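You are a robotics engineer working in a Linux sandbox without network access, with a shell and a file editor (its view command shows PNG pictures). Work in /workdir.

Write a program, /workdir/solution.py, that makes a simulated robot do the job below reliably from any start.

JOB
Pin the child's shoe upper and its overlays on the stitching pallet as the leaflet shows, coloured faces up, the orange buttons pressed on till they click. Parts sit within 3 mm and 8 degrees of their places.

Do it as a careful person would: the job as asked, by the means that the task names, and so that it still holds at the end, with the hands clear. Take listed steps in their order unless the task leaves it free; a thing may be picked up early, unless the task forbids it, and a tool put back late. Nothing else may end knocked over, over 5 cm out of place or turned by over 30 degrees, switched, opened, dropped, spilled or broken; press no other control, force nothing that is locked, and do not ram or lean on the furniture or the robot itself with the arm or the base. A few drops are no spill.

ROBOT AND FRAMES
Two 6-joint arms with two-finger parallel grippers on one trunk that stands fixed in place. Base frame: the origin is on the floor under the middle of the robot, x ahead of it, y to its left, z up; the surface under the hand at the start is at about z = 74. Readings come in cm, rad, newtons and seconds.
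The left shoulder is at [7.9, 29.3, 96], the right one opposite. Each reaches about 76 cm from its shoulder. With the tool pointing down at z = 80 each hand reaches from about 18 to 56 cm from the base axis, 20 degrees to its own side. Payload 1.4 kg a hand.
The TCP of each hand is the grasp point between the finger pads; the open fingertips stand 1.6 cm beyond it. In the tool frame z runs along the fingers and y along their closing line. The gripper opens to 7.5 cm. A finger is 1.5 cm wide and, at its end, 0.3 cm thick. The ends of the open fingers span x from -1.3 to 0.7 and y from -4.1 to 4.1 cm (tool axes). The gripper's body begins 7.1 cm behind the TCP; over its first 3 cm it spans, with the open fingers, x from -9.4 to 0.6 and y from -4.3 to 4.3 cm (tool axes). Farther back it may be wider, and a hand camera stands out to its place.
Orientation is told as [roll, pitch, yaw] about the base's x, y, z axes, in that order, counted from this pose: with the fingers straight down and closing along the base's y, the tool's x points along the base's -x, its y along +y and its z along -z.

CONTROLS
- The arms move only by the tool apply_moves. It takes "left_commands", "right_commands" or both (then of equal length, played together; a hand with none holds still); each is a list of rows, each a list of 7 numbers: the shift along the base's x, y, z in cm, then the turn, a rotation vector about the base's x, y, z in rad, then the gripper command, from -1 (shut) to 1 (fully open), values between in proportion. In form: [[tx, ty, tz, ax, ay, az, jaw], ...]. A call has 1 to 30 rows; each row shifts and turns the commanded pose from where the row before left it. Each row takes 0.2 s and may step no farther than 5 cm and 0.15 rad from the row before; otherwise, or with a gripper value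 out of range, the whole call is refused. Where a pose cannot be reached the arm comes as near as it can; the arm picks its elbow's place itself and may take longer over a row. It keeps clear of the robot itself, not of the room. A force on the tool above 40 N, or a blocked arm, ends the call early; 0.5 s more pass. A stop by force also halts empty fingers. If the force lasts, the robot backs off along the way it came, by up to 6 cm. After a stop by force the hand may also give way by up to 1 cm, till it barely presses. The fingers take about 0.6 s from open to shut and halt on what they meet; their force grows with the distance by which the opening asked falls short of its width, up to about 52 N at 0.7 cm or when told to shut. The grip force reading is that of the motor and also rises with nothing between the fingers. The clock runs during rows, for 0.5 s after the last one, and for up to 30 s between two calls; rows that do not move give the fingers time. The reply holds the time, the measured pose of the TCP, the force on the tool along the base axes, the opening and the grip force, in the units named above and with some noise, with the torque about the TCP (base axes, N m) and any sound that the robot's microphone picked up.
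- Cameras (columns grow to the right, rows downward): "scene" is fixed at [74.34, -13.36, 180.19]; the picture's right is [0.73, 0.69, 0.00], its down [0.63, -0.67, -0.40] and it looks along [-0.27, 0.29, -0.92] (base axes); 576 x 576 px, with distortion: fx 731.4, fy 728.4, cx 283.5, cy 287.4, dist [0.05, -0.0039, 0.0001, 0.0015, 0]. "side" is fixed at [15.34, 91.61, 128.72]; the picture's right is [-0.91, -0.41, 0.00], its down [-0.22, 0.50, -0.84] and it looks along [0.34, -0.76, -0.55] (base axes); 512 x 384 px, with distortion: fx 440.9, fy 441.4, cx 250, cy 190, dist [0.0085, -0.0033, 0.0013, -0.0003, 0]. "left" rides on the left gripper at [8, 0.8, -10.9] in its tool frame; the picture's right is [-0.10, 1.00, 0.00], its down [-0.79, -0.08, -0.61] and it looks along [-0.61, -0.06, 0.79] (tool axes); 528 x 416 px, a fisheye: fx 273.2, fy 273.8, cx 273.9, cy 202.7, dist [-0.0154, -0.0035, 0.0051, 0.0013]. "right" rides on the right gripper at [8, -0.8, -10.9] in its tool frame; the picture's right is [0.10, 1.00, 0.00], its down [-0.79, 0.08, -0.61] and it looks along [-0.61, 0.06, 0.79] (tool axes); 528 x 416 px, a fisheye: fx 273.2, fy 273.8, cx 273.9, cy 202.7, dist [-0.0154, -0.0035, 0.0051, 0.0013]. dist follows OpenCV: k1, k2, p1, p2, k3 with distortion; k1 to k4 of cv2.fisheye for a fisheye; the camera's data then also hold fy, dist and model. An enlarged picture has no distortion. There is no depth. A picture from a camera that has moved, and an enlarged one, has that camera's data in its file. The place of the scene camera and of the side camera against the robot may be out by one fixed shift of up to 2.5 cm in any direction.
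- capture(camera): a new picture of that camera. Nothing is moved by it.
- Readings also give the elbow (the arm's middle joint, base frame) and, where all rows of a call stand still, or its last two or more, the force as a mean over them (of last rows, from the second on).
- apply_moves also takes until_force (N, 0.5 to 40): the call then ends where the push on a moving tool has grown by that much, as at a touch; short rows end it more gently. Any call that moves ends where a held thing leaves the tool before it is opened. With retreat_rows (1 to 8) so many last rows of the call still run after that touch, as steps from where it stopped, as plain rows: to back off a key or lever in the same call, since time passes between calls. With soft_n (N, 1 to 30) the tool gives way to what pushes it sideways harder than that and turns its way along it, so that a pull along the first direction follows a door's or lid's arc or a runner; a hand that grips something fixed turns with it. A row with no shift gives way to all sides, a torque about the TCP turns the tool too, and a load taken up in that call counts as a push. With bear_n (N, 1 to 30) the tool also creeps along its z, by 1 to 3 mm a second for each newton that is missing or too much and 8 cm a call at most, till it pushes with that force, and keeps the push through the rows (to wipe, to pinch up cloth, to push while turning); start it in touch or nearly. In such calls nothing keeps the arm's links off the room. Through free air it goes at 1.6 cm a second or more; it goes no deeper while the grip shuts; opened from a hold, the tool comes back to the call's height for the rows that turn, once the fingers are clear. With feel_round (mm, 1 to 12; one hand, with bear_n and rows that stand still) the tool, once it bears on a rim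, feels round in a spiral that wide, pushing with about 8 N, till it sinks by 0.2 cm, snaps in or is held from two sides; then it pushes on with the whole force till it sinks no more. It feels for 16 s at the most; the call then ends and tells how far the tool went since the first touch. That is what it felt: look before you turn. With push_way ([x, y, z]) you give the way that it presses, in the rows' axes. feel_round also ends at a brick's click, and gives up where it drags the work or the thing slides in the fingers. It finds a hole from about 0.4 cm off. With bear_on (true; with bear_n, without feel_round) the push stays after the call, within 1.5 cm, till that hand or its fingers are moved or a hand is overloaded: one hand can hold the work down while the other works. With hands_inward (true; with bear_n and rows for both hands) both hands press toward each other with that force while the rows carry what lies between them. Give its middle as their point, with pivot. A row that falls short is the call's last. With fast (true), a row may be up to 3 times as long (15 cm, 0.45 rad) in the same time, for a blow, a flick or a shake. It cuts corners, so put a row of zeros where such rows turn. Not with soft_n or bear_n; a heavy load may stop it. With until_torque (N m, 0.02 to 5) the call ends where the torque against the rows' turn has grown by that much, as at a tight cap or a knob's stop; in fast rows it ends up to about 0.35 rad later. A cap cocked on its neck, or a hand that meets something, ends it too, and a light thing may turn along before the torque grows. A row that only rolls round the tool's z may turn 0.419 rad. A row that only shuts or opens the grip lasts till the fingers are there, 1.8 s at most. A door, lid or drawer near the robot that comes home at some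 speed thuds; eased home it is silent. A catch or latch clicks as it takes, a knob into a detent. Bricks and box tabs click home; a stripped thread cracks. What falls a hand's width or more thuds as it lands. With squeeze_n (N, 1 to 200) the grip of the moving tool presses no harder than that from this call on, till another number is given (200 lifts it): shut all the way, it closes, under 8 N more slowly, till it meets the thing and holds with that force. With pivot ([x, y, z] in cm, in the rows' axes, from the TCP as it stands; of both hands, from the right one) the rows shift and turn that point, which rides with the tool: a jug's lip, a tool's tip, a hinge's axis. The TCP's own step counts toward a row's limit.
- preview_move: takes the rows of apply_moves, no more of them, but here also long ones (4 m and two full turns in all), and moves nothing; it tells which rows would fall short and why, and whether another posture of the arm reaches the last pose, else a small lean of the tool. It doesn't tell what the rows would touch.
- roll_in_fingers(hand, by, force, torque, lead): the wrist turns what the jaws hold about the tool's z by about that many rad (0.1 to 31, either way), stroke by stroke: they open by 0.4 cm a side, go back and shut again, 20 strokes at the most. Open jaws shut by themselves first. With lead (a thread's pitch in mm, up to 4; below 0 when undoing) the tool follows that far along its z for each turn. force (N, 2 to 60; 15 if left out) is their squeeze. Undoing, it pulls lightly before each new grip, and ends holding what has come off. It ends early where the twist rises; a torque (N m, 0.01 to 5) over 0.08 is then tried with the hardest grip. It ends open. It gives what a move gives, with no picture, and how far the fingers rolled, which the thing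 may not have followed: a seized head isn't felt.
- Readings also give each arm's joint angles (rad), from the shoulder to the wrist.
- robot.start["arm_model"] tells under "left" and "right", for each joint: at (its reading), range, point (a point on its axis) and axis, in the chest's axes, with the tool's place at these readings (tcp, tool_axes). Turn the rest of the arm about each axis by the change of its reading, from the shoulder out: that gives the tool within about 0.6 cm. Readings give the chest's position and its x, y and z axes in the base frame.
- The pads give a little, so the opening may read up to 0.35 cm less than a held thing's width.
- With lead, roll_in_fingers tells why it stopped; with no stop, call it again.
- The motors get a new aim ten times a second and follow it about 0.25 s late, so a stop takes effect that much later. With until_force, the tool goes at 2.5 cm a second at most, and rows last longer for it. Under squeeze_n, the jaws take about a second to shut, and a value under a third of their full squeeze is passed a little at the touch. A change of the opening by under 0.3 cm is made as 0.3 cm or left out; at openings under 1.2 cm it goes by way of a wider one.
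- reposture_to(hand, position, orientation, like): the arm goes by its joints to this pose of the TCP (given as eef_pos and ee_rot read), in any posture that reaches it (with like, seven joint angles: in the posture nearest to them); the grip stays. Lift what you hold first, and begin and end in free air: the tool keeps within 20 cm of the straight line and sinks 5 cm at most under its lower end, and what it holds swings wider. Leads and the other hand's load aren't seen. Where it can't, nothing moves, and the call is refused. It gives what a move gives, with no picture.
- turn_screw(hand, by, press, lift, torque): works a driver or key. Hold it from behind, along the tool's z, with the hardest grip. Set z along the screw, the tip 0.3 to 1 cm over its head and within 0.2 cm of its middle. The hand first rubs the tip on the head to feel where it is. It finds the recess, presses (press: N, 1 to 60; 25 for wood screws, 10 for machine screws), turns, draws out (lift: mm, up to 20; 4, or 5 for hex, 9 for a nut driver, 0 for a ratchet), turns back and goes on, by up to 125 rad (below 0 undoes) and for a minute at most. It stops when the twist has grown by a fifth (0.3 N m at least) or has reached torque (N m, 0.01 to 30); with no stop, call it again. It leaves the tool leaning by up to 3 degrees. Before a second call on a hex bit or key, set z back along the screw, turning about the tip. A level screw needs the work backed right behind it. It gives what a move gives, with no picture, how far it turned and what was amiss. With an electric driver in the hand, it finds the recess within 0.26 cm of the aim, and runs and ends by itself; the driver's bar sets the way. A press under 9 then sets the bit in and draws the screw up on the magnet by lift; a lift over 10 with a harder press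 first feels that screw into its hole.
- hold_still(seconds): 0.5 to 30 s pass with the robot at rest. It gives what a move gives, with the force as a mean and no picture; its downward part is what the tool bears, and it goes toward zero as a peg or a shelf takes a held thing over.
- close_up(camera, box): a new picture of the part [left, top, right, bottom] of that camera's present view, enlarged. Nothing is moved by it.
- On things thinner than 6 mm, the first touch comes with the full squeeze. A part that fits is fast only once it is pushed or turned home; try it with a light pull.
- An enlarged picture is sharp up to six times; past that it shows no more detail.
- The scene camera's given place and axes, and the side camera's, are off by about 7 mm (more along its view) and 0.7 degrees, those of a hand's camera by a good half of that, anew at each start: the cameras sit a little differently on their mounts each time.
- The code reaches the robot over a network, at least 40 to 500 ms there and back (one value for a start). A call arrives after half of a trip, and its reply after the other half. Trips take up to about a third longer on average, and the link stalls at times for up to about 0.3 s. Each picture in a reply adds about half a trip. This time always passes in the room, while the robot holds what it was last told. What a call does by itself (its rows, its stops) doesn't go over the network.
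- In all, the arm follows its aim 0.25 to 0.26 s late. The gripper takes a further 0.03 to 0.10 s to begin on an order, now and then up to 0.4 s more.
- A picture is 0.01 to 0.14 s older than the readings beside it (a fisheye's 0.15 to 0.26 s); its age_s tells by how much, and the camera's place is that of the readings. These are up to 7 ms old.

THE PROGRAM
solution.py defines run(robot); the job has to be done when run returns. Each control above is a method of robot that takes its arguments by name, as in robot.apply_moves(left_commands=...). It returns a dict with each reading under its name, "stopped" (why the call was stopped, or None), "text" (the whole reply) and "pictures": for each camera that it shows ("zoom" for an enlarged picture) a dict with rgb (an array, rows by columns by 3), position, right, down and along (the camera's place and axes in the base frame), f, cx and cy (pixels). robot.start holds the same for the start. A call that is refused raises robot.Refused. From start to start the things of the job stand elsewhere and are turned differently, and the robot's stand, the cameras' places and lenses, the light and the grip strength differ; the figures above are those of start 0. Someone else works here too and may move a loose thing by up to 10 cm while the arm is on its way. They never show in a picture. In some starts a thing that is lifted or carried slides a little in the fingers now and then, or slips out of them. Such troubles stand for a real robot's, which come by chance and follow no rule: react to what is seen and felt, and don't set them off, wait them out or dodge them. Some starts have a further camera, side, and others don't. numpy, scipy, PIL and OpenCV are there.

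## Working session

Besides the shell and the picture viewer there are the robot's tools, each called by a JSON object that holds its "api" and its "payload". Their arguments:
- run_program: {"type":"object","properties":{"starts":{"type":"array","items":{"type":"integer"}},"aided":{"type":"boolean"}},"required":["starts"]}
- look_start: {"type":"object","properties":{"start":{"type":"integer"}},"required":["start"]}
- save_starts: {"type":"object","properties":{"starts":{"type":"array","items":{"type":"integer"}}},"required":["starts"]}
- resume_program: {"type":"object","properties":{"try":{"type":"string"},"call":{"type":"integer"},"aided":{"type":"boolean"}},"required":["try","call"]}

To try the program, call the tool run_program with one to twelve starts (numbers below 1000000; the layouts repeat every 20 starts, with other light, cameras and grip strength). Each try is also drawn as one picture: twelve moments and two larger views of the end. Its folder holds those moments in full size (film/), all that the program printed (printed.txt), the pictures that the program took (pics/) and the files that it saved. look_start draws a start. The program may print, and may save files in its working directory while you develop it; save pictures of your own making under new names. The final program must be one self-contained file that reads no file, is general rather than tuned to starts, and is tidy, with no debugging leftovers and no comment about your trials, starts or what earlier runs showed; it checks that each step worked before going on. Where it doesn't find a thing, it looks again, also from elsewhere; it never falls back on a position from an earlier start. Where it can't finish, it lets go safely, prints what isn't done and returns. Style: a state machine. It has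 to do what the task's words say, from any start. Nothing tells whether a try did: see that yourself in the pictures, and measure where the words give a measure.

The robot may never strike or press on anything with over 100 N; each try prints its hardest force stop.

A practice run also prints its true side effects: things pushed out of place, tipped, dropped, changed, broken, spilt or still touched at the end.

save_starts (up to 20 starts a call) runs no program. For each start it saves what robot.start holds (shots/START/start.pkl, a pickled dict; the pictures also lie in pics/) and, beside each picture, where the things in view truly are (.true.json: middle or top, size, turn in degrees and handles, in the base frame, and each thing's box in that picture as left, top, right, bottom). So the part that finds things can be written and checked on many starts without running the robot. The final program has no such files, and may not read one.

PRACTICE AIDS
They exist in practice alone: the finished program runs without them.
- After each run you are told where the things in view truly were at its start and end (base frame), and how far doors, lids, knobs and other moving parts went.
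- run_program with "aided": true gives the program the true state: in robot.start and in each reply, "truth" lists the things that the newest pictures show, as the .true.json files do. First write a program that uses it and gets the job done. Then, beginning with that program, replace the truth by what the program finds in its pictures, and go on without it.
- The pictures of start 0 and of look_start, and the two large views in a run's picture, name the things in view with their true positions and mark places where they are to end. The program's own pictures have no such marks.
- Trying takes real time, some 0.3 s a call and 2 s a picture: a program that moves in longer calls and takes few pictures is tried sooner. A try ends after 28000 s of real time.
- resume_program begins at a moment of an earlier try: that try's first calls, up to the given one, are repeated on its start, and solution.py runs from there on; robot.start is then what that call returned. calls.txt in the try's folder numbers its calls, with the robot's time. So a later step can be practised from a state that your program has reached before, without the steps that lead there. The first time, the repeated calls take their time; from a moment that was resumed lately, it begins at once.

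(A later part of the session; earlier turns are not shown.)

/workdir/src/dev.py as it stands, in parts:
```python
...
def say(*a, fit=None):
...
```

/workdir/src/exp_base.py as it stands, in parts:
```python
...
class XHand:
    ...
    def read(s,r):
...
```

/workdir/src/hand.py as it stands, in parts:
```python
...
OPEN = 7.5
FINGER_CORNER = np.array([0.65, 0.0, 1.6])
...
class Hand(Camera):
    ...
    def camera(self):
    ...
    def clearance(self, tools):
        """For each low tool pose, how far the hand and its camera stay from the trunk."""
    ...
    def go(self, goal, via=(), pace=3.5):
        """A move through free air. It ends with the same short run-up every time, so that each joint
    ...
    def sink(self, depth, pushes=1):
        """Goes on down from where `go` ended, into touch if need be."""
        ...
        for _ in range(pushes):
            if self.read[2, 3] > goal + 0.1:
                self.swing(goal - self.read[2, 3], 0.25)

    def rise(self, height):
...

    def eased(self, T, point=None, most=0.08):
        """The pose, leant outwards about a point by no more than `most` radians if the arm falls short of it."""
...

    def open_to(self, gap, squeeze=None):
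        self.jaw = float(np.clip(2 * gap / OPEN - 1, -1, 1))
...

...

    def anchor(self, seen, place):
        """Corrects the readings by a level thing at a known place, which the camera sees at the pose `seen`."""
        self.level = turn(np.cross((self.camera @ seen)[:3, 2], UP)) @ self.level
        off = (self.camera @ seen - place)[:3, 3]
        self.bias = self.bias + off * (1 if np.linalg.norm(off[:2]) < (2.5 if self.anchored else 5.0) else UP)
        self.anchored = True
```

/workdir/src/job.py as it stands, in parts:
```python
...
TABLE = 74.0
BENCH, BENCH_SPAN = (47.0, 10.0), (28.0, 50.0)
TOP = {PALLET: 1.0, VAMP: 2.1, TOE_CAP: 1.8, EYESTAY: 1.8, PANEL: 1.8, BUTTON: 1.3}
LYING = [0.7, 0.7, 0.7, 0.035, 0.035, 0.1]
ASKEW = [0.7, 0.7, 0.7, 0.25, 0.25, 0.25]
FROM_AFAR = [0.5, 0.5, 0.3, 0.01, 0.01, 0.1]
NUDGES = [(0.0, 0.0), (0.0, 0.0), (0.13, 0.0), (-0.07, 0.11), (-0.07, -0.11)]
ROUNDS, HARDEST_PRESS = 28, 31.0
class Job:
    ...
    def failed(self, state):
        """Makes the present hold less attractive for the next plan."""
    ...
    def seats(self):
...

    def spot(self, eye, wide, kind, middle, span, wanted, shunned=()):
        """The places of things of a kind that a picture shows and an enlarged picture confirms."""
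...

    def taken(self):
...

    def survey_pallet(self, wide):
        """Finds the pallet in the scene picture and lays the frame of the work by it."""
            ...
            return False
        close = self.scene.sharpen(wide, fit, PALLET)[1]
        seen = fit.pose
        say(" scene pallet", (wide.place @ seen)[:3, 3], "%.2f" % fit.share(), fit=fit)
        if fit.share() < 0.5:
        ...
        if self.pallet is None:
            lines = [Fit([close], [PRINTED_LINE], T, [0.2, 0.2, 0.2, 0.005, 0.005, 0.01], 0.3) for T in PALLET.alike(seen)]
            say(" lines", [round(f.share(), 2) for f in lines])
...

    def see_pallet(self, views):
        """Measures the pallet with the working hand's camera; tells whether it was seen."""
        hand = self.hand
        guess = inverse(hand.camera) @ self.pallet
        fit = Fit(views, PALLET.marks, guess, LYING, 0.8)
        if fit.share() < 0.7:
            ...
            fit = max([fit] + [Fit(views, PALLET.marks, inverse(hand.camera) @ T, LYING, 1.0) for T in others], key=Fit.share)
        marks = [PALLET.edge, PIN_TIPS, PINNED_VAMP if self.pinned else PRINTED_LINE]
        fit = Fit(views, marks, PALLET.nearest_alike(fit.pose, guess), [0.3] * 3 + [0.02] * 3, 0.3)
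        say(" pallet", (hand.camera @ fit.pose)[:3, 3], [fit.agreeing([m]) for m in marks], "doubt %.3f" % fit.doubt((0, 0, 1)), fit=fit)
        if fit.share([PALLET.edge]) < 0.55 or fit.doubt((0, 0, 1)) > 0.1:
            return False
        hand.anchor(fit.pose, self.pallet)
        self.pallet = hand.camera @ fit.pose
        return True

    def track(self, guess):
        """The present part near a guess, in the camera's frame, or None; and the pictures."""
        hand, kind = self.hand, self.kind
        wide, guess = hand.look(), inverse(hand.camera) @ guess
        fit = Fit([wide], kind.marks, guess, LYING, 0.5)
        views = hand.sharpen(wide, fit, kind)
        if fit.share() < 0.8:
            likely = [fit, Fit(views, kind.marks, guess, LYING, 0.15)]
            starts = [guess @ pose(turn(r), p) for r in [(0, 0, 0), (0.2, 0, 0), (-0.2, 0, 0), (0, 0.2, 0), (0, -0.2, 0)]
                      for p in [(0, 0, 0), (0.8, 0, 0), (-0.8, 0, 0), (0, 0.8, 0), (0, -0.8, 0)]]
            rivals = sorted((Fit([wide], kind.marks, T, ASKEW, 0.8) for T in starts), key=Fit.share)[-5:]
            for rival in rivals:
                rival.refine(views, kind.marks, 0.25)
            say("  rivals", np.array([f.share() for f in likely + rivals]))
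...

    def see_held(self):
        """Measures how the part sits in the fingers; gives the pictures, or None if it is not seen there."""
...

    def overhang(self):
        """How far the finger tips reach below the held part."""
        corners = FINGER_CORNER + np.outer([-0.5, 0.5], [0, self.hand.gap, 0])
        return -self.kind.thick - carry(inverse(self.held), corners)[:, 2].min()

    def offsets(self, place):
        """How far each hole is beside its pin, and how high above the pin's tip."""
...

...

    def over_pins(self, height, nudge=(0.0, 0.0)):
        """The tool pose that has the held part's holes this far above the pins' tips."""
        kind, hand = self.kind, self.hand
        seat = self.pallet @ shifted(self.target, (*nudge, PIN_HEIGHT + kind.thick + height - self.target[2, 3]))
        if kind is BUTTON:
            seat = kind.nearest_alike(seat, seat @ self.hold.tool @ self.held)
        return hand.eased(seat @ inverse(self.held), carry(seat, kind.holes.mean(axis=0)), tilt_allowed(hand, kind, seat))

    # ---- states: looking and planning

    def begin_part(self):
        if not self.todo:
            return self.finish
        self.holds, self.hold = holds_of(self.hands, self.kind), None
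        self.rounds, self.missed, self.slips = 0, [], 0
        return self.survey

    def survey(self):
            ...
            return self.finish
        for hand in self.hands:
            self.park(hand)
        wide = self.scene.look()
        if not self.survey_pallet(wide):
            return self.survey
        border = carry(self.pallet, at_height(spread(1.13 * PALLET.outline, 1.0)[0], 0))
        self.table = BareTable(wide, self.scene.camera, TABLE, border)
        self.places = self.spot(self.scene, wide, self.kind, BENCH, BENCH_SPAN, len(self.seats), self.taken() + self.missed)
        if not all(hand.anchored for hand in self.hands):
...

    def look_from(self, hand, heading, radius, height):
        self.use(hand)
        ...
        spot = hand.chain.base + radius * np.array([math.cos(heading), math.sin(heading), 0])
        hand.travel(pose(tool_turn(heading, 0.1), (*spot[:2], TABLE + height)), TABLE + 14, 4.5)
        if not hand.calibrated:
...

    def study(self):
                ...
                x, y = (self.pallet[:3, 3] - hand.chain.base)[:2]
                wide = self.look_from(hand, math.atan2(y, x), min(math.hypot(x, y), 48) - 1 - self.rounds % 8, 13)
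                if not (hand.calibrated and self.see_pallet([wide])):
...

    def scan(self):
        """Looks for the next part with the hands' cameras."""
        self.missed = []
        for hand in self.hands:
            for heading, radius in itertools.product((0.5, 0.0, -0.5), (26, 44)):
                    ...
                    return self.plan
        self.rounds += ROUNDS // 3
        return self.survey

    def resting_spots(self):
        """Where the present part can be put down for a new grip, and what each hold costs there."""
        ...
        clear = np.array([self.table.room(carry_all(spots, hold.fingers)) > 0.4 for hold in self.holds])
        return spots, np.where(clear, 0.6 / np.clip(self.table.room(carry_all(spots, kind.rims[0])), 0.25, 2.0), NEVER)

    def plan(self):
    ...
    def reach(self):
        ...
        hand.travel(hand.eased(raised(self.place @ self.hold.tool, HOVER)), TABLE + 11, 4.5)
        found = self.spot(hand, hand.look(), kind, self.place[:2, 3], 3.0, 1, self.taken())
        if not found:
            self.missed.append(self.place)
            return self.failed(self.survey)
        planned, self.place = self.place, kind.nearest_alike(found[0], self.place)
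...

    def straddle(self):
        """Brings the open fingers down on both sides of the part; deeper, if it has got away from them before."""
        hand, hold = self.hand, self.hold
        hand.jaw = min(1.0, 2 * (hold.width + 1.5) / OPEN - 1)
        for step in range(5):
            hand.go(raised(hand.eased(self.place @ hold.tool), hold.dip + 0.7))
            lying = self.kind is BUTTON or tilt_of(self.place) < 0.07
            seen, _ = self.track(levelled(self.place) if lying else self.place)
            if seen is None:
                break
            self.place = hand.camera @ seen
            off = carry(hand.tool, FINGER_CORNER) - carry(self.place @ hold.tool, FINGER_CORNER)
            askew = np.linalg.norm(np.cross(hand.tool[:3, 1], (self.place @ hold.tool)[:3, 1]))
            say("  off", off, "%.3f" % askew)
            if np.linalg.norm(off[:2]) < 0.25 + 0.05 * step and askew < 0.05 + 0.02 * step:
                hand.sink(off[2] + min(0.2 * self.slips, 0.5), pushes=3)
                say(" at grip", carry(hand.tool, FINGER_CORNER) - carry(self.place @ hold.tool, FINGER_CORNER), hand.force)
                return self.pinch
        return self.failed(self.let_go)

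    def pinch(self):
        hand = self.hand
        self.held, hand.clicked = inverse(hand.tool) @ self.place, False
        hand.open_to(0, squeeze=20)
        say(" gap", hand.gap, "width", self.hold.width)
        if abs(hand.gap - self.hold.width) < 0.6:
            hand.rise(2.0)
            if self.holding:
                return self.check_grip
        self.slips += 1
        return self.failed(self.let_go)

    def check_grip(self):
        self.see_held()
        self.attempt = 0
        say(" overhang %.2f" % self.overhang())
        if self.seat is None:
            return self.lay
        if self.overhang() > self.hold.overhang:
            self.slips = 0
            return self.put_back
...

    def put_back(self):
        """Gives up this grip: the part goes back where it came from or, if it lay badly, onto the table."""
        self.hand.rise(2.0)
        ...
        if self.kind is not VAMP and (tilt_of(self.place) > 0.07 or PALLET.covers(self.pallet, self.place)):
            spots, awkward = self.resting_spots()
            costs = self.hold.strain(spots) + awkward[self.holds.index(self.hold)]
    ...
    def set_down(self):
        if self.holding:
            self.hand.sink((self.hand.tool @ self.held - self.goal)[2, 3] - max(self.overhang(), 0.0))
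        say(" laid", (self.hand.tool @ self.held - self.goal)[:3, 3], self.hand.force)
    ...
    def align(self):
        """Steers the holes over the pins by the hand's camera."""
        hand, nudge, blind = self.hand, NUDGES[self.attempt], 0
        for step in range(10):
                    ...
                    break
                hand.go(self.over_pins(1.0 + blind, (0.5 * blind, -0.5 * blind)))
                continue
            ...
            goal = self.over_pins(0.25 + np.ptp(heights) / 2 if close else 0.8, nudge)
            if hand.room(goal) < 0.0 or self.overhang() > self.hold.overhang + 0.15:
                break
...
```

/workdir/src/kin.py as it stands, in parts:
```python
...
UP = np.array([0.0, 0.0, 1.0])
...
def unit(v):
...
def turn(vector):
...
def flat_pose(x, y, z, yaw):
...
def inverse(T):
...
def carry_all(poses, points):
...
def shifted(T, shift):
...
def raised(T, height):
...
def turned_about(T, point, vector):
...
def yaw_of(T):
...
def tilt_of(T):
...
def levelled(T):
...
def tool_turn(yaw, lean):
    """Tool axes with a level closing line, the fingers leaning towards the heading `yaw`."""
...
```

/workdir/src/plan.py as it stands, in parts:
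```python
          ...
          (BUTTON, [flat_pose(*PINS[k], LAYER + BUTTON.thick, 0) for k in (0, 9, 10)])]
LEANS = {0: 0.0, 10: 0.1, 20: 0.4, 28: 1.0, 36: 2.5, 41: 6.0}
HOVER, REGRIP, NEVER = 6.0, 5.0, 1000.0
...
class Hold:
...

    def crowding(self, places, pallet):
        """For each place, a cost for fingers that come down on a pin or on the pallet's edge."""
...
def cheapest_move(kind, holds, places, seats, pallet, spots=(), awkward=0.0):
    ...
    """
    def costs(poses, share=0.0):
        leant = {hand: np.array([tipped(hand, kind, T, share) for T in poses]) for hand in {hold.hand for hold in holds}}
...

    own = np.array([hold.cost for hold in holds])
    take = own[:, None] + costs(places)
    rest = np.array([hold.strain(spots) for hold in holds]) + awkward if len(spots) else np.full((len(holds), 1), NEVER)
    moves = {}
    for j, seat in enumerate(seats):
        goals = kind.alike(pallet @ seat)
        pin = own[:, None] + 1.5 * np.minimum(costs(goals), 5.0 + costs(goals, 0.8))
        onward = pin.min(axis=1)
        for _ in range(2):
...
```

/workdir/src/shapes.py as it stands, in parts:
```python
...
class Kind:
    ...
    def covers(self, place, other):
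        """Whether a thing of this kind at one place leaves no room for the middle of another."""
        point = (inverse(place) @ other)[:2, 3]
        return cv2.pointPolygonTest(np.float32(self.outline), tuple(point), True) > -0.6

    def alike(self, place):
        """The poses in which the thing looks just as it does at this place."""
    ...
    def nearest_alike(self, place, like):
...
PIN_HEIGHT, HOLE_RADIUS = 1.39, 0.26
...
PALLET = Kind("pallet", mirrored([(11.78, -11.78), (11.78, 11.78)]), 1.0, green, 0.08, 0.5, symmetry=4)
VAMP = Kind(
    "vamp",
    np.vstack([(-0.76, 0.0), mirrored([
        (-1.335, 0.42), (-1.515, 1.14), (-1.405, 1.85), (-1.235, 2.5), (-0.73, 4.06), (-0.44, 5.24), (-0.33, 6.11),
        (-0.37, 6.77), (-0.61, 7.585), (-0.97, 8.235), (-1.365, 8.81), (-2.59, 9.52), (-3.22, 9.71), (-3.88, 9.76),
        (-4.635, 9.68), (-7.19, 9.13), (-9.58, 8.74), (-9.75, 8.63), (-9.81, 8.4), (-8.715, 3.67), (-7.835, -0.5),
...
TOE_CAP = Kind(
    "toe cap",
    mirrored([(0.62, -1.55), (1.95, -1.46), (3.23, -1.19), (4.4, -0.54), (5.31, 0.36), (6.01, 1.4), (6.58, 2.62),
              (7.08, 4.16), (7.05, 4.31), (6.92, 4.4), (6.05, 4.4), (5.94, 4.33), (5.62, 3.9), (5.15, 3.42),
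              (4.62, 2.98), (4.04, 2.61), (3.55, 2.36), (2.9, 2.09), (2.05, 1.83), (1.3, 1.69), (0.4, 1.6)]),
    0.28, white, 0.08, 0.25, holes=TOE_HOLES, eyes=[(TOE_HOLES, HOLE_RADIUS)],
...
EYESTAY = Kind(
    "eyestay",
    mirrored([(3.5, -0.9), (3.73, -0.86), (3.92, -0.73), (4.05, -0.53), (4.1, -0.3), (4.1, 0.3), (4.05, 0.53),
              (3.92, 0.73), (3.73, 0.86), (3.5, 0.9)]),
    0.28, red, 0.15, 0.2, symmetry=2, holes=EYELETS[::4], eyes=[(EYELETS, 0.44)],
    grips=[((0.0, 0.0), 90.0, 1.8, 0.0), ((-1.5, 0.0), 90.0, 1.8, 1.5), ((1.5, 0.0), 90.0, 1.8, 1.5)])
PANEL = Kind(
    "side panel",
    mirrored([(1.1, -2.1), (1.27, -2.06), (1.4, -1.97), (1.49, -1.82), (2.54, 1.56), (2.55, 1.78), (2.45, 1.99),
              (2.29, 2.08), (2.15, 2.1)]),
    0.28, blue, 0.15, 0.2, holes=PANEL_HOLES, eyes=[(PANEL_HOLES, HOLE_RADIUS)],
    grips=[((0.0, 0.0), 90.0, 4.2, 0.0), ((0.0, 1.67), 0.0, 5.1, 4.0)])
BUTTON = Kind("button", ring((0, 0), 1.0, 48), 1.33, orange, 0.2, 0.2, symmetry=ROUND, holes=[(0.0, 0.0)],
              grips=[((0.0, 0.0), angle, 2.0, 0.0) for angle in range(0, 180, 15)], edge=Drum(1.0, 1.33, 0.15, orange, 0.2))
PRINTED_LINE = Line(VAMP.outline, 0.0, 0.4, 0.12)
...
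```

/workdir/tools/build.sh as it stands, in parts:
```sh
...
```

```bash
cd /workdir && python3 - <<'EOF'
p='/workdir/src/plan.py'; s=open(p).read()
a=s.index('LEANS = {'); b=s.index('    def crowding')
s=s[:a]+'''LEANS = {0: 0.0, 10: 0.1, 20: 0.4, 28: 1.0, 36: 2.5, 41: 6.0, 46: 14.0}
TILT_ANGLES = np.repeat(np.arange(0, 0.41, 0.02), 24)[23:]
TILTS = np.array([pose(turn([angle * math.cos(k * math.pi / 12), angle * math.sin(k * math.pi / 12), 0]))
                  for k, angle in enumerate(TILT_ANGLES)])
HOVER, REGRIP, NEVER = 6.0, 5.0, 1000.0


class Hold:
    """One way for one hand to pinch a kind of thing; `tool` is the tool's pose in the thing's frame.

    The finger tips go `dip` below the thing's top, and must not stand out below it by more than `overhang`.
    """

    def __init__(self, hand, kind, grip, flip, lean):
        middle, heading, self.width, cost = grip
        self.hand, self.kind, self.lean, self.cost = hand, kind, lean, cost + LEANS[lean]
        self.dip, self.overhang = {VAMP: (0.56, 0.95), BUTTON: (0.9, -0.1)}.get(kind, (0.4, 0.7))
        yaw = math.radians(heading - 90 + 180 * flip)
        R = tool_turn(yaw, math.radians(lean))
        ahead = np.interp(lean, [0, 10, 20, 30, 40], [0.75, 0.7, 0.65, 0.55, 0.4] if kind is BUTTON else [0.7, 0.65, 0.45, 0.25, 0.1])
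        grip = flat_pose(*middle, -self.dip, yaw)
        self.tool = pose(R, carry(grip, (-ahead, 0, 0)) - R @ FINGER_CORNER)
        self.fingers = carry(grip, [(x - ahead, side * (self.width / 2 + 0.8), 0) for x in (0, 0.7, 1.4) for side in (-1, 1)])

    def tips(self, tool):
        return carry(tool, FINGER_CORNER + np.outer([-0.5, 0.5], [0, self.width, 0]))

    def tilts(self, seats, tool):
        """For each seat, the least tilt of the held thing that brings it well within reach, and the tilt's angle.

        Only tilts are tried with which the holes get onto the pins before anything else touches down.
        """
        kind = self.kind
        low = np.vstack([kind.rims[1][::3], self.tips(tool) - 0.1 * UP])
        drop = carry_all(TILTS, kind.holes)[..., 2].max(axis=1) - carry_all(TILTS, low)[..., 2].min(axis=1)
        allowed = TILT_ANGLES < 0.05 if kind is BUTTON else (drop < self.overhang) | (TILT_ANGLES == 0)
        middle = kind.holes.mean(axis=0)
        tilts, angles = pose(p=middle) @ TILTS[allowed] @ pose(p=-middle), TILT_ANGLES[allowed]
        best = np.argmax(np.minimum(self.hand.room(seats[:, None] @ tilts @ tool), 1.0) - 3.0 * angles, axis=1)
        return tilts[best], angles[best]

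    def strain(self, places):
        """For each place of the thing, a cost that grows as the arm nears its limits."""
        tools = places @ self.tool
        room = np.minimum(self.hand.room(tools), self.hand.room(raised(tools, HOVER)) + 0.3)
        return np.where((room > 0.4) & (self.hand.clearance(tools) > 1.0), 4 / np.maximum(room, 0.4), NEVER)

    def pinning(self, seats, pallet):
        """For each seat, the cost of putting the thing on it."""
        tilts, angles = self.tilts(raised(seats, 1.0), self.tool)
        return self.cost + 1.5 * (self.strain(raised(seats, 1.0) @ tilts) + self.crowding(seats, pallet) + 15 * angles)

'''+s[b:]
a=s.index('    def costs(poses'); b=s.index('        onward = pin.min')
s=s[:a]+'''    own = np.array([hold.cost for hold in holds])
    take = np.array([hold.cost + hold.strain(np.array(places)) + hold.crowding(np.array(places), pallet) for hold in holds])
    rest = np.array([hold.strain(spots) for hold in holds]) + awkward if len(spots) else np.full((len(holds), 1), NEVER)
    moves = {}
    for j, seat in enumerate(seats):
        goals = np.array(kind.alike(pallet @ seat))
        pin = np.array([hold.pinning(goals, pallet) for hold in holds])
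'''+s[b:]
open(p,'w').write(s)

p='/workdir/src/hand.py'; s=open(p).read()
a=s.index('    def eased('); b=s.index('    def open_to')
s=s[:a]+'''    def eased(self, T, most=0.08):
        """The pose, leant outwards by no more than `most` radians if the arm falls short of it."""
        axis = unit(np.cross(T[:3, 3] - self.chain.base, UP))
        options = [turned_about(T, T[:3, 3], axis * angle) for angle in np.arange(0, most + 0.001, 0.005)]
        return options[np.argmax(np.minimum(self.room(np.array(options)), 0.35))]

'''+s[b:]
a=s.index('    def anchor(')
s=s[:a]+'''    def anchor(self, seen, place):
        """Corrects the readings by a level thing at a known place, which the camera sees at the pose `seen`.

        A large difference in plan is taken to mean that the thing has been moved.
        """
        self.level = turn(np.cross((self.camera @ seen)[:3, 2], UP)) @ self.level
        twist = yaw_of(place @ inverse(self.camera @ seen))
        if not self.anchored and abs(twist) < 0.15:
            self.level = turn([0, 0, twist]) @ self.level
        off = (self.camera @ seen - place)[:3, 3]
        unmoved = np.linalg.norm(off[:2]) < 2.5 if self.anchored else np.linalg.norm((self.bias + off)[:2]) < 6.5
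        self.bias = self.bias + off * (1 if unmoved else UP)
        self.anchored = True
'''
s=s.replace('''            if self.read[2, 3] > goal + 0.1:''','''            if self.read[2, 3] > goal + 0.15:''')
open(p,'w').write(s)
EOF
python3 - <<'EOF'
p='/workdir/src/job.py'; s=open(p).read()
def sub(a,b,new):
    global s
    i=s.index(a); j=s.index(b,i); s=s[:i]+new+s[j:]
s=s.replace("TOP = {PALLET: 1.0, VAMP: 2.1, TOE_CAP: 1.8, EYESTAY: 1.8, PANEL: 1.8, BUTTON: 1.3}","TOP = {VAMP: 2.1, TOE_CAP: 1.85, EYESTAY: 1.85, PANEL: 1.85, BUTTON: 1.33}")
s=s.replace("NUDGES = [(0.0, 0.0), (0.0, 0.0), (0.13, 0.0), (-0.07, 0.11), (-0.07, -0.11)]","NUDGES = [(0.0, 0.0), (0.0, 0.0), (-0.14, 0.0), (0.14, 0.0), (0.0, 0.13), (0.0, -0.13)]")
sub('    def spot(self','    def survey_pallet','''    def recognise(self, eye, wide, fit):
        """Checks a level fit of the present part in an enlarged picture, against tilted ones if it is poor."""
        marks, guess = self.kind.marks, fit.guess
        views = eye.sharpen(wide, fit, self.kind)
        if fit.share() < 0.8:
            level = [fit, Fit(views, marks, guess, fit.slack, 0.15)]
            starts = [guess @ pose(turn(r), p) for r in [(0, 0, 0), (0.25, 0, 0), (-0.25, 0, 0), (0, 0.25, 0), (0, -0.25, 0)]
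                      for p in [(0, 0, 0), (0.8, 0, 0), (-0.8, 0, 0), (0, 0.8, 0), (0, -0.8, 0)]]
            tilted = sorted((Fit([wide], marks, T, ASKEW, 0.8) for T in starts), key=Fit.share)[-5:]
            for rival in tilted:
                rival.refine(views, marks, 0.25)
            say("  rivals", np.array([f.share() for f in level + tilted]))
            fit = max(level + tilted, key=lambda f: f.share() + 0.08 * (f in level))
        return fit, views

    def spot(self, eye, wide, middle, span, wanted, shunned=()):
        """The places of parts of the present kind, not yet pinned, that a picture shows and an enlarged one confirms."""
        kind = self.kind
        tops = {TOP[kind]} if eye is self.scene else {kind.thick, max(TOP[kind], kind.thick + 1.4)}
        slack = FROM_AFAR if eye is self.scene else LYING
        tried = [self.pallet @ seat for done, seat in self.pinned if done is kind] + list(shunned)
        fits = [Fit([wide], kind.marks, inverse(eye.camera) @ T, slack, 0.7) for top in tops
                for T in search(wide, eye.camera, kind, (*middle, TABLE + top), span, wanted + len(tried) + 2)]
        places = []
        for fit in sorted(fits, key=Fit.share, reverse=True):
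            if len(places) < wanted and fit.share() > 0.2 and not any(kind.covers(T, eye.camera @ fit.pose) for T in tried):
                fit = self.recognise(eye, wide, fit)[0]
                place = eye.camera @ fit.pose
                say(" spot", kind.name, place[:3, 3], "%.0f" % np.degrees(yaw_of(place)), "tilt %.0f" % np.degrees(tilt_of(place)), "%.2f" % fit.share(), fit=fit)
                if fit.share() > 0.6 and not any(kind.covers(T, place) for T in tried):
                    places.append(self.on_bench(place) if eye is self.scene else place)
                tried.append(place)
        return places

    def on_bench(self, place):
        """A place seen from afar, moved along the line of sight to a height at which the part can lie."""
        sight = (place - self.scene.camera)[:3, 3]
        height = np.clip(place[2, 3], TABLE + self.kind.thick, TABLE + TOP[self.kind] + 0.8)
        return levelled(shifted(place, sight * (height - place[2, 3]) / sight[2]))

''')
sub('        close = self.scene.sharpen','        say(" scene pallet"','''        views = self.scene.sharpen(wide, fit, PALLET)
        sight = unit(fit.pose[:3, 3])
        fit = max((Fit(views, PALLET.marks, shifted(fit.pose, k * sight), slack, 0.2) for k in (0, -1, 1, -2, 2)), key=Fit.share)
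        seen = fit.pose
''')
s=s.replace("Fit([close], [PRINTED_LINE]","Fit(views[1:], [PRINTED_LINE]")
sub('        guess = inverse(hand.camera) @ self.pallet\n','    def see_held','''        marks = [PALLET.edge, PIN_TIPS, PINNED_VAMP if self.pinned else PRINTED_LINE]
        fit = measure_pallet(hand, views, self.pallet, marks)
        if fit:
            hand.anchor(fit.pose, self.pallet)
            self.pallet = hand.camera @ fit.pose
        return fit is not None

    def track(self, guess):
        """The present part near a guess, in the camera's frame, or None; and the pictures."""
        hand, kind = self.hand, self.kind
        wide, guess = hand.look(), inverse(hand.camera) @ guess
        fit, views = self.recognise(hand, wide, Fit([wide], kind.marks, guess, LYING, 0.5))
        say(" part", (hand.camera @ fit.pose)[:3, 3], "tilt", np.degrees((hand.camera @ fit.pose)[:2, 2]).round(1), "moved", hand.camera[:3, :3] @ (fit.pose - guess)[:3, 3], [fit.agreeing([m]) for m in kind.marks], fit=fit)
        if fit.share() < 0.5:
            return None, views
        seen = kind.nearest_alike(fit.pose, guess)
        for view in views:
            for rim in kind.rims:
                view.hide(carry(seen, rim), 0.08)
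        return seen, views

''')
sub('        corners = FINGER_CORNER + np.outer','    def offsets','''        return -self.kind.thick - self.hold.tips(inverse(self.held))[:, 2].min()

''')
sub('    def over_pins','    # ---- states: looking','''    def over_pins(self, height, nudge=(0.0, 0.0)):
        """The tool pose that has the held part's holes this far above the pins' tips."""
        kind, tool = self.kind, inverse(self.held)
        seat = self.pallet @ shifted(self.target, (*nudge, PIN_HEIGHT + kind.thick + height - self.target[2, 3]))
        if kind is BUTTON:
            seat = kind.nearest_alike(seat, seat @ self.hold.tool @ self.held)
        if self.hand.room(seat @ self.tilt @ tool) < 0.6:
            self.tilt = self.hold.tilts(seat[None], tool)[0][0]
        return seat @ self.tilt @ tool

    def in_sight(self, along, across):
        """A shift on the pallet, given along and across the camera's line of sight."""
        x, y = unit((inverse(self.pallet) @ self.hand.tool - inverse(self.pallet) @ self.hand.camera)[:2, 3])
        return np.array([along * x - across * y, along * y + across * x])

''')
s=s.replace("self.rounds, self.missed, self.slips = 0, [], 0","self.rounds, self.missed, self.deeper = 0, [], 0.0")
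s=s.replace("self.spot(self.scene, wide, self.kind, BENCH, BENCH_SPAN, len(self.seats), self.taken() + self.missed)","self.spot(self.scene, wide, BENCH, BENCH_SPAN, len(self.seats), self.missed)")
s=s.replace("def look_from(self, hand, heading, radius, height):","def look_from(self, hand, heading, radius, height, lean=0.1):").replace("pose(tool_turn(heading, 0.1)","pose(tool_turn(heading, lean)")
sub('                wide = self.look_from(hand, math.atan2','                    return self.survey\n                say(" bias"','''                lean = np.interp(math.hypot(x, y), [48, 70], [0.1, 0.5])
                radius = min(math.hypot(x, y), 48) + 16 * lean - 2 - self.rounds % 8
                wide = self.look_from(hand, math.atan2(y, x), radius, 12 + 10 * lean, lean)
                close = hand.zoom(wide, carry(inverse(hand.camera) @ self.pallet, PALLET.rims[0]))
                if not (hand.calibrated and self.see_pallet([wide, close])):
''')
sub('        self.missed = []\n        for hand','        self.rounds += ROUNDS','''        for hand in self.hands:
            for heading, radius in itertools.product((0.0, -0.5, 0.5), (44, 26)):
                wide = self.look_from(hand, heading * np.sign(hand.chain.base[1]), radius, 15)
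                self.places = self.spot(hand, wide, carry(hand.tool, (0, 0, 15))[:2], 15, len(self.seats), self.missed)
                if self.places:
                    return self.plan
        self.missed = []
''')
s=s.replace("self.rounds += ROUNDS // 3","self.rounds += ROUNDS // 4")
s=s.replace("return spots, np.where(clear, 0.6 / np.clip(self.table.room(carry_all(spots, kind.rims[0])), 0.25, 2.0), NEVER)","return spots, np.where(clear, 1.5 / np.clip(self.table.room(carry_all(spots, kind.rims[0])), 0.25, 2.0), NEVER)")
s=s.replace('''        found = self.spot(hand, hand.look(), kind, self.place[:2, 3], 3.0, 1, self.taken())
        if not found:
            self.missed.append(self.place)
''','''        found = self.spot(hand, hand.look(), self.place[:2, 3], 3.0, 1)
        if not found:
            self.missed.append(self.place)
            hand.anchored = False
''')
sub('    def straddle','    def put_back','''    def straddle(self):
        """Brings the open fingers down on both sides of the part."""
        hand, hold = self.hand, self.hold
        hand.jaw = min(1.0, 2 * (hold.width + 1.5) / OPEN - 1)
        for step in range(5):
            hand.go(raised(hand.eased(self.place @ hold.tool), hold.dip + 0.7))
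            lying = self.kind is BUTTON or tilt_of(self.place) < 0.07
            seen, _ = self.track(levelled(self.place) if lying else self.place)
            if seen is None:
                break
            self.place = hand.camera @ seen
            off = hold.tips(hand.tool) - hold.tips(self.place @ hold.tool)
            say("  off", off.mean(axis=0), off[1] - off[0])
            if np.linalg.norm(off[:, :2], axis=1).max() < 0.25 + 0.05 * step and np.ptp(off[:, 2]) < 0.1 + 0.05 * step:
                hand.sink(off[:, 2].mean() + self.deeper, pushes=2)
                say(" at grip", (hold.tips(hand.tool) - hold.tips(self.place @ hold.tool)).mean(axis=0), hand.force)
                return self.pinch
        return self.failed(self.let_go)

    def pinch(self):
        """Shuts the fingers and checks the grip before the part is lifted."""
        hand = self.hand
        self.held, hand.clicked = inverse(hand.tool) @ self.place, False
        hand.open_to(0, squeeze=20)
        say(" gap", hand.gap, "width", self.hold.width)
        if not self.see_held() or abs(hand.gap - self.hold.width) > 0.45:
            self.deeper = min(self.deeper + 0.12, 0.3)
            return self.failed(self.let_go)
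        say(" overhang %.2f" % self.overhang())
        if self.seat is not None and self.overhang() > self.hold.overhang:
            self.deeper = max(self.deeper - 0.15, -0.3)
            return self.let_go
        return self.lift

    def lift(self):
        self.hand.rise(2.0)
        self.attempt, self.tilt = 0, np.eye(4)
        if not self.see_held() and not self.holding:
            return self.failed(self.let_go)
        return self.lay if self.seat is None else self.bring

''')
sub('        """Gives up this grip','            spots, awkward = self.resting_spots()','''        """Gives up this grip: the part goes onto the table or, failing that, back where it came from."""
        self.hand.rise(2.0)
        self.goal = self.place
        if self.kind is not VAMP:
''')
s=s.replace("- self.goal)[2, 3] - max(self.overhang(), 0.0))","- self.goal)[2, 3] + 0.2)")
s=s.replace("hand, nudge, blind = self.hand, NUDGES[self.attempt], 0","hand, nudge, blind = self.hand, self.in_sight(*NUDGES[self.attempt]), 0")
s=s.replace("hand.go(self.over_pins(1.0 + blind, (0.5 * blind, -0.5 * blind)))","hand.go(self.over_pins(1.0 + 0.7 * blind, self.in_sight(*[(1.5, 0.0), (-1.0, 2.0), (-1.0, -2.0)][blind - 1])))")
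s=s.replace("self.overhang() > self.hold.overhang + 0.15","self.overhang() > self.hold.overhang + 0.1")
open(p,'w').write(s)
p='/workdir/src/shapes.py'; s=open(p).read()
s=s.replace("tuple(point), True) > -0.6","tuple(point), True) > -0.9")
open(p,'w').write(s)
EOF
tools/build.sh; cat tools/plan1.py | head -30; (OMP_NUM_THREADS=1 python3 tools/plan3.py 0 1 2 3 4 5 6 7 8 9 > /tmp/p0.txt 2>&1 & OMP_NUM_THREADS=1 python3 tools/plan3.py 10 11 12 13 14 15 16 17 18 19 > /tmp/p1.txt 2>&1; wait); cat /tmp/p0.txt /tmp/p1.txt
```

```text
from lib import *
g=load('kin','vision','shapes','hand','plan'); globals().update(g)
names={'stitching pallet':PALLET,'mesh vamp':VAMP,'toe cap':TOE_CAP,'eyestay':EYESTAY,'side panel':PANEL,'clamp button':BUTTON}
def true_pose(t):
    k=names[t['name']]; yaw=np.radians(t['yaw']+(90 if k is EYESTAY else 0))
    c=(k.outline.min(0)+k.outline.max(0))/2
    return flat_pose(*t['centre'][:2],75 if k is PALLET else t['foot_top_z'][1],yaw)@pose(p=(-c[0],-c[1],0))
class R: pass
if __name__=='__main__':
  for s in range(20):
    r=R(); r.start=pickle.load(open(f'shots/{s}/start.pkl','rb')); tr=json.load(open(f'shots/{s}/pics/000_scene.true.json'))['things']
    hands=[Hand(r,k) for k in('left','right')]
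    th=[(names[t['name']],true_pose(t)) for t in tr if t['name'] in names]
    pal=[p for k,p in th if k is PALLET][0]
    out=[]
    for kind,seats in STAGES:
        H=holds_of(hands,kind); src=[p for k,p in th if k is kind]; seats=list(seats)
        while src:
            A=np.array([[h.cost+h.strain(p) for h in H] for p in src])
            B=np.array([[min(h.strain(T) for T in turned_alike(kind,pal@q)) if np.isfinite(A[:,i]).any() else np.inf for i,h in enumerate(H)] for q in seats])
            C=A[:,None]+B[None]; i,j,k=np.unravel_index(np.argmin(C),C.shape)
            out.append('%s:%s%d/%.1f'%(kind.name[:2],H[k].hand.side[0],H[k].lean,C[i,j,k]) if np.isfinite(C[i,j,k]) else kind.name[:2]+':---(%d)'%np.isfinite(A[i]).any())
            src.pop(i); seats.pop(j)
    print(s,'(%.0f,%.0f)'%tuple(pal[:2,3]),' '.join(out))
0 va:l10/2 to:r41/17>(34,-13) to:l20/2 ey:l10/2 ey:l20/2 si:l20/3 si:l36/7 bu:l10/1 bu:l10/2 bu:l10/2 15s
1 va:l20/3 to:r36/8 ey:l36/7 ey:r36/9 si:r36/10 si:r20/12>(38,-10) si:l28/4 bu:l10/2 bu:l28/3 bu:r36/7 15s
2 va:l10/2 to:r36/17>(33,-10) to:l10/2 ey:l20/3 ey:l36/7 si:r0/10>(33,-7) si:l20/2 si:r36/12>(33,-7) si:l10/2 bu:l0/1 bu:l10/2 bu:l20/2 18s
3 va:l20/2 to:r36/14>(37,-4) to:l10/2 ey:l20/3 ey:l28/5 si:l36/8 si:r20/10>(37,-0) si:l20/2 bu:l10/1 bu:l20/2 bu:l28/4 18s
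4 va:l10/2 to:r28/4 ey:l20/3 ey:l28/4 si:r36/8 si:r10/9>(31,-3) si:l10/2 bu:l0/1 bu:l10/2 bu:l20/2 13s
5 va:l10/1 to:r36/11 ey:l10/2 ey:l20/2 si:l20/3 si:l36/7 bu:l0/1 bu:l0/1 bu:l10/2 14s
6 va:l10/1 to:r20/4 ey:l20/3 ey:l28/4 si:r28/5 si:r10/9>(32,-7) si:l10/2 bu:l0/1 bu:l10/2 bu:l28/4 14s
7 va:l20/2 to:r28/5 ey:r28/4 ey:r36/9 si:r28/4 si:r0/11>(31,-6) si:l28/3 bu:l10/2 bu:r20/3 bu:l28/3 14s
8 va:l10/2 to:r36/14>(33,0) to:l0/1 ey:l10/2 ey:l20/2 si:l20/3 si:l36/7 bu:l0/1 bu:l20/2 bu:l20/3 16s
9 va:l10/1 to:r10/2 ey:r20/3 ey:l28/4 si:r20/3 si:r10/9>(27,9) si:l10/2 bu:l0/2 bu:l20/2 bu:r20/2 14s
10 va:l10/2 to:r36/13 ey:l28/4 ey:r36/7 si:r28/7 si:r28/11>(38,-6) si:l20/2 bu:l0/1 bu:l10/2 bu:l20/3 16s
11 va:l20/4 to:r36/17>(37,16) to:l20/3 ey:l20/4 ey:l0/14 si:l20/4 si:l36/18 bu:l10/2 bu:l20/3 bu:l36/8 18s
12 va:l10/9>(52,41) va:l20/2 to:r28/18>(36,-1) to:l28/8 ey:l28/4 ey:l36/7 si:r28/4 si:r20/9>(36,5) si:l10/2 bu:l0/2 bu:l20/2 bu:l28/5 18s
13 va:l20/3 to:r36/13 ey:r28/5 ey:r36/9 si:r28/7 si:r0/12>(37,-8) si:l28/4 bu:l20/2 bu:l28/4 bu:r28/4 17s
14 va:l10/2 to:r28/4 ey:l20/2 ey:l28/4 si:l28/4 si:r10/9>(27,-5) si:l20/2 bu:l10/1 bu:l0/2 bu:l28/4 13s
15 va:l20/2 to:r36/10 ey:l28/4 ey:l36/8 si:r20/11>(35,6) si:l20/3 si:r20/11>(33,6) si:l28/4 bu:l10/2 bu:l20/3 bu:l28/5 17s
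16 va:l20/2 to:r36/11 ey:l28/4 ey:l36/8 si:r10/11>(37,3) si:l28/3 si:l36/11 bu:l10/2 bu:l28/4 bu:l36/7 15s
17 va:l20/3 to:r36/13 ey:l36/8 ey:r36/12 si:r0/11>(39,-9) si:l28/4 si:r0/16>(39,-9) si:l36/8 bu:l10/2 bu:l28/4 bu:r36/1000 21s
18 va:l10/1 to:r36/8 ey:l10/2 ey:l20/2 si:l20/2 si:l28/5 bu:l0/1 bu:l0/1 bu:l10/2 12s
19 va:l20/2 to:r36/17>(34,-6) to:l10/2 ey:l28/4 ey:l28/5 si:l36/7 si:r0/12>(36,3) si:l20/3 bu:l10/1 bu:l20/3 bu:l28/5 17s
```

```bash
cd /workdir; ls; wc -l src/*.py; ls runs | tail -30
```

```text
__pycache__
pics
runs
shots
solution.py
src
src_bak1
src_bak2
src_bak3
start0
tools
   66 src/dev.py
   37 src/exp_base.py
  210 src/hand.py
  508 src/job.py
  145 src/kin.py
  106 src/plan.py
  120 src/shapes.py
   33 src/shapes_old.py
  489 src/vision.py
  336 src/vision_old.py
 2050 total
002_start0
003_start0
004_start2
004_start9
005_start4
006_start14
006_start26
006_start3
006_start45
006_start50
006_start8
007_start4
007_start9
008_start9
009_start0
009_start1
009_start12
009_start4
009_start6
009_start9
010_start0
011_start100
011_start101
011_start102
011_start103
011_start111
011_start112
011_start115
011_start116
```

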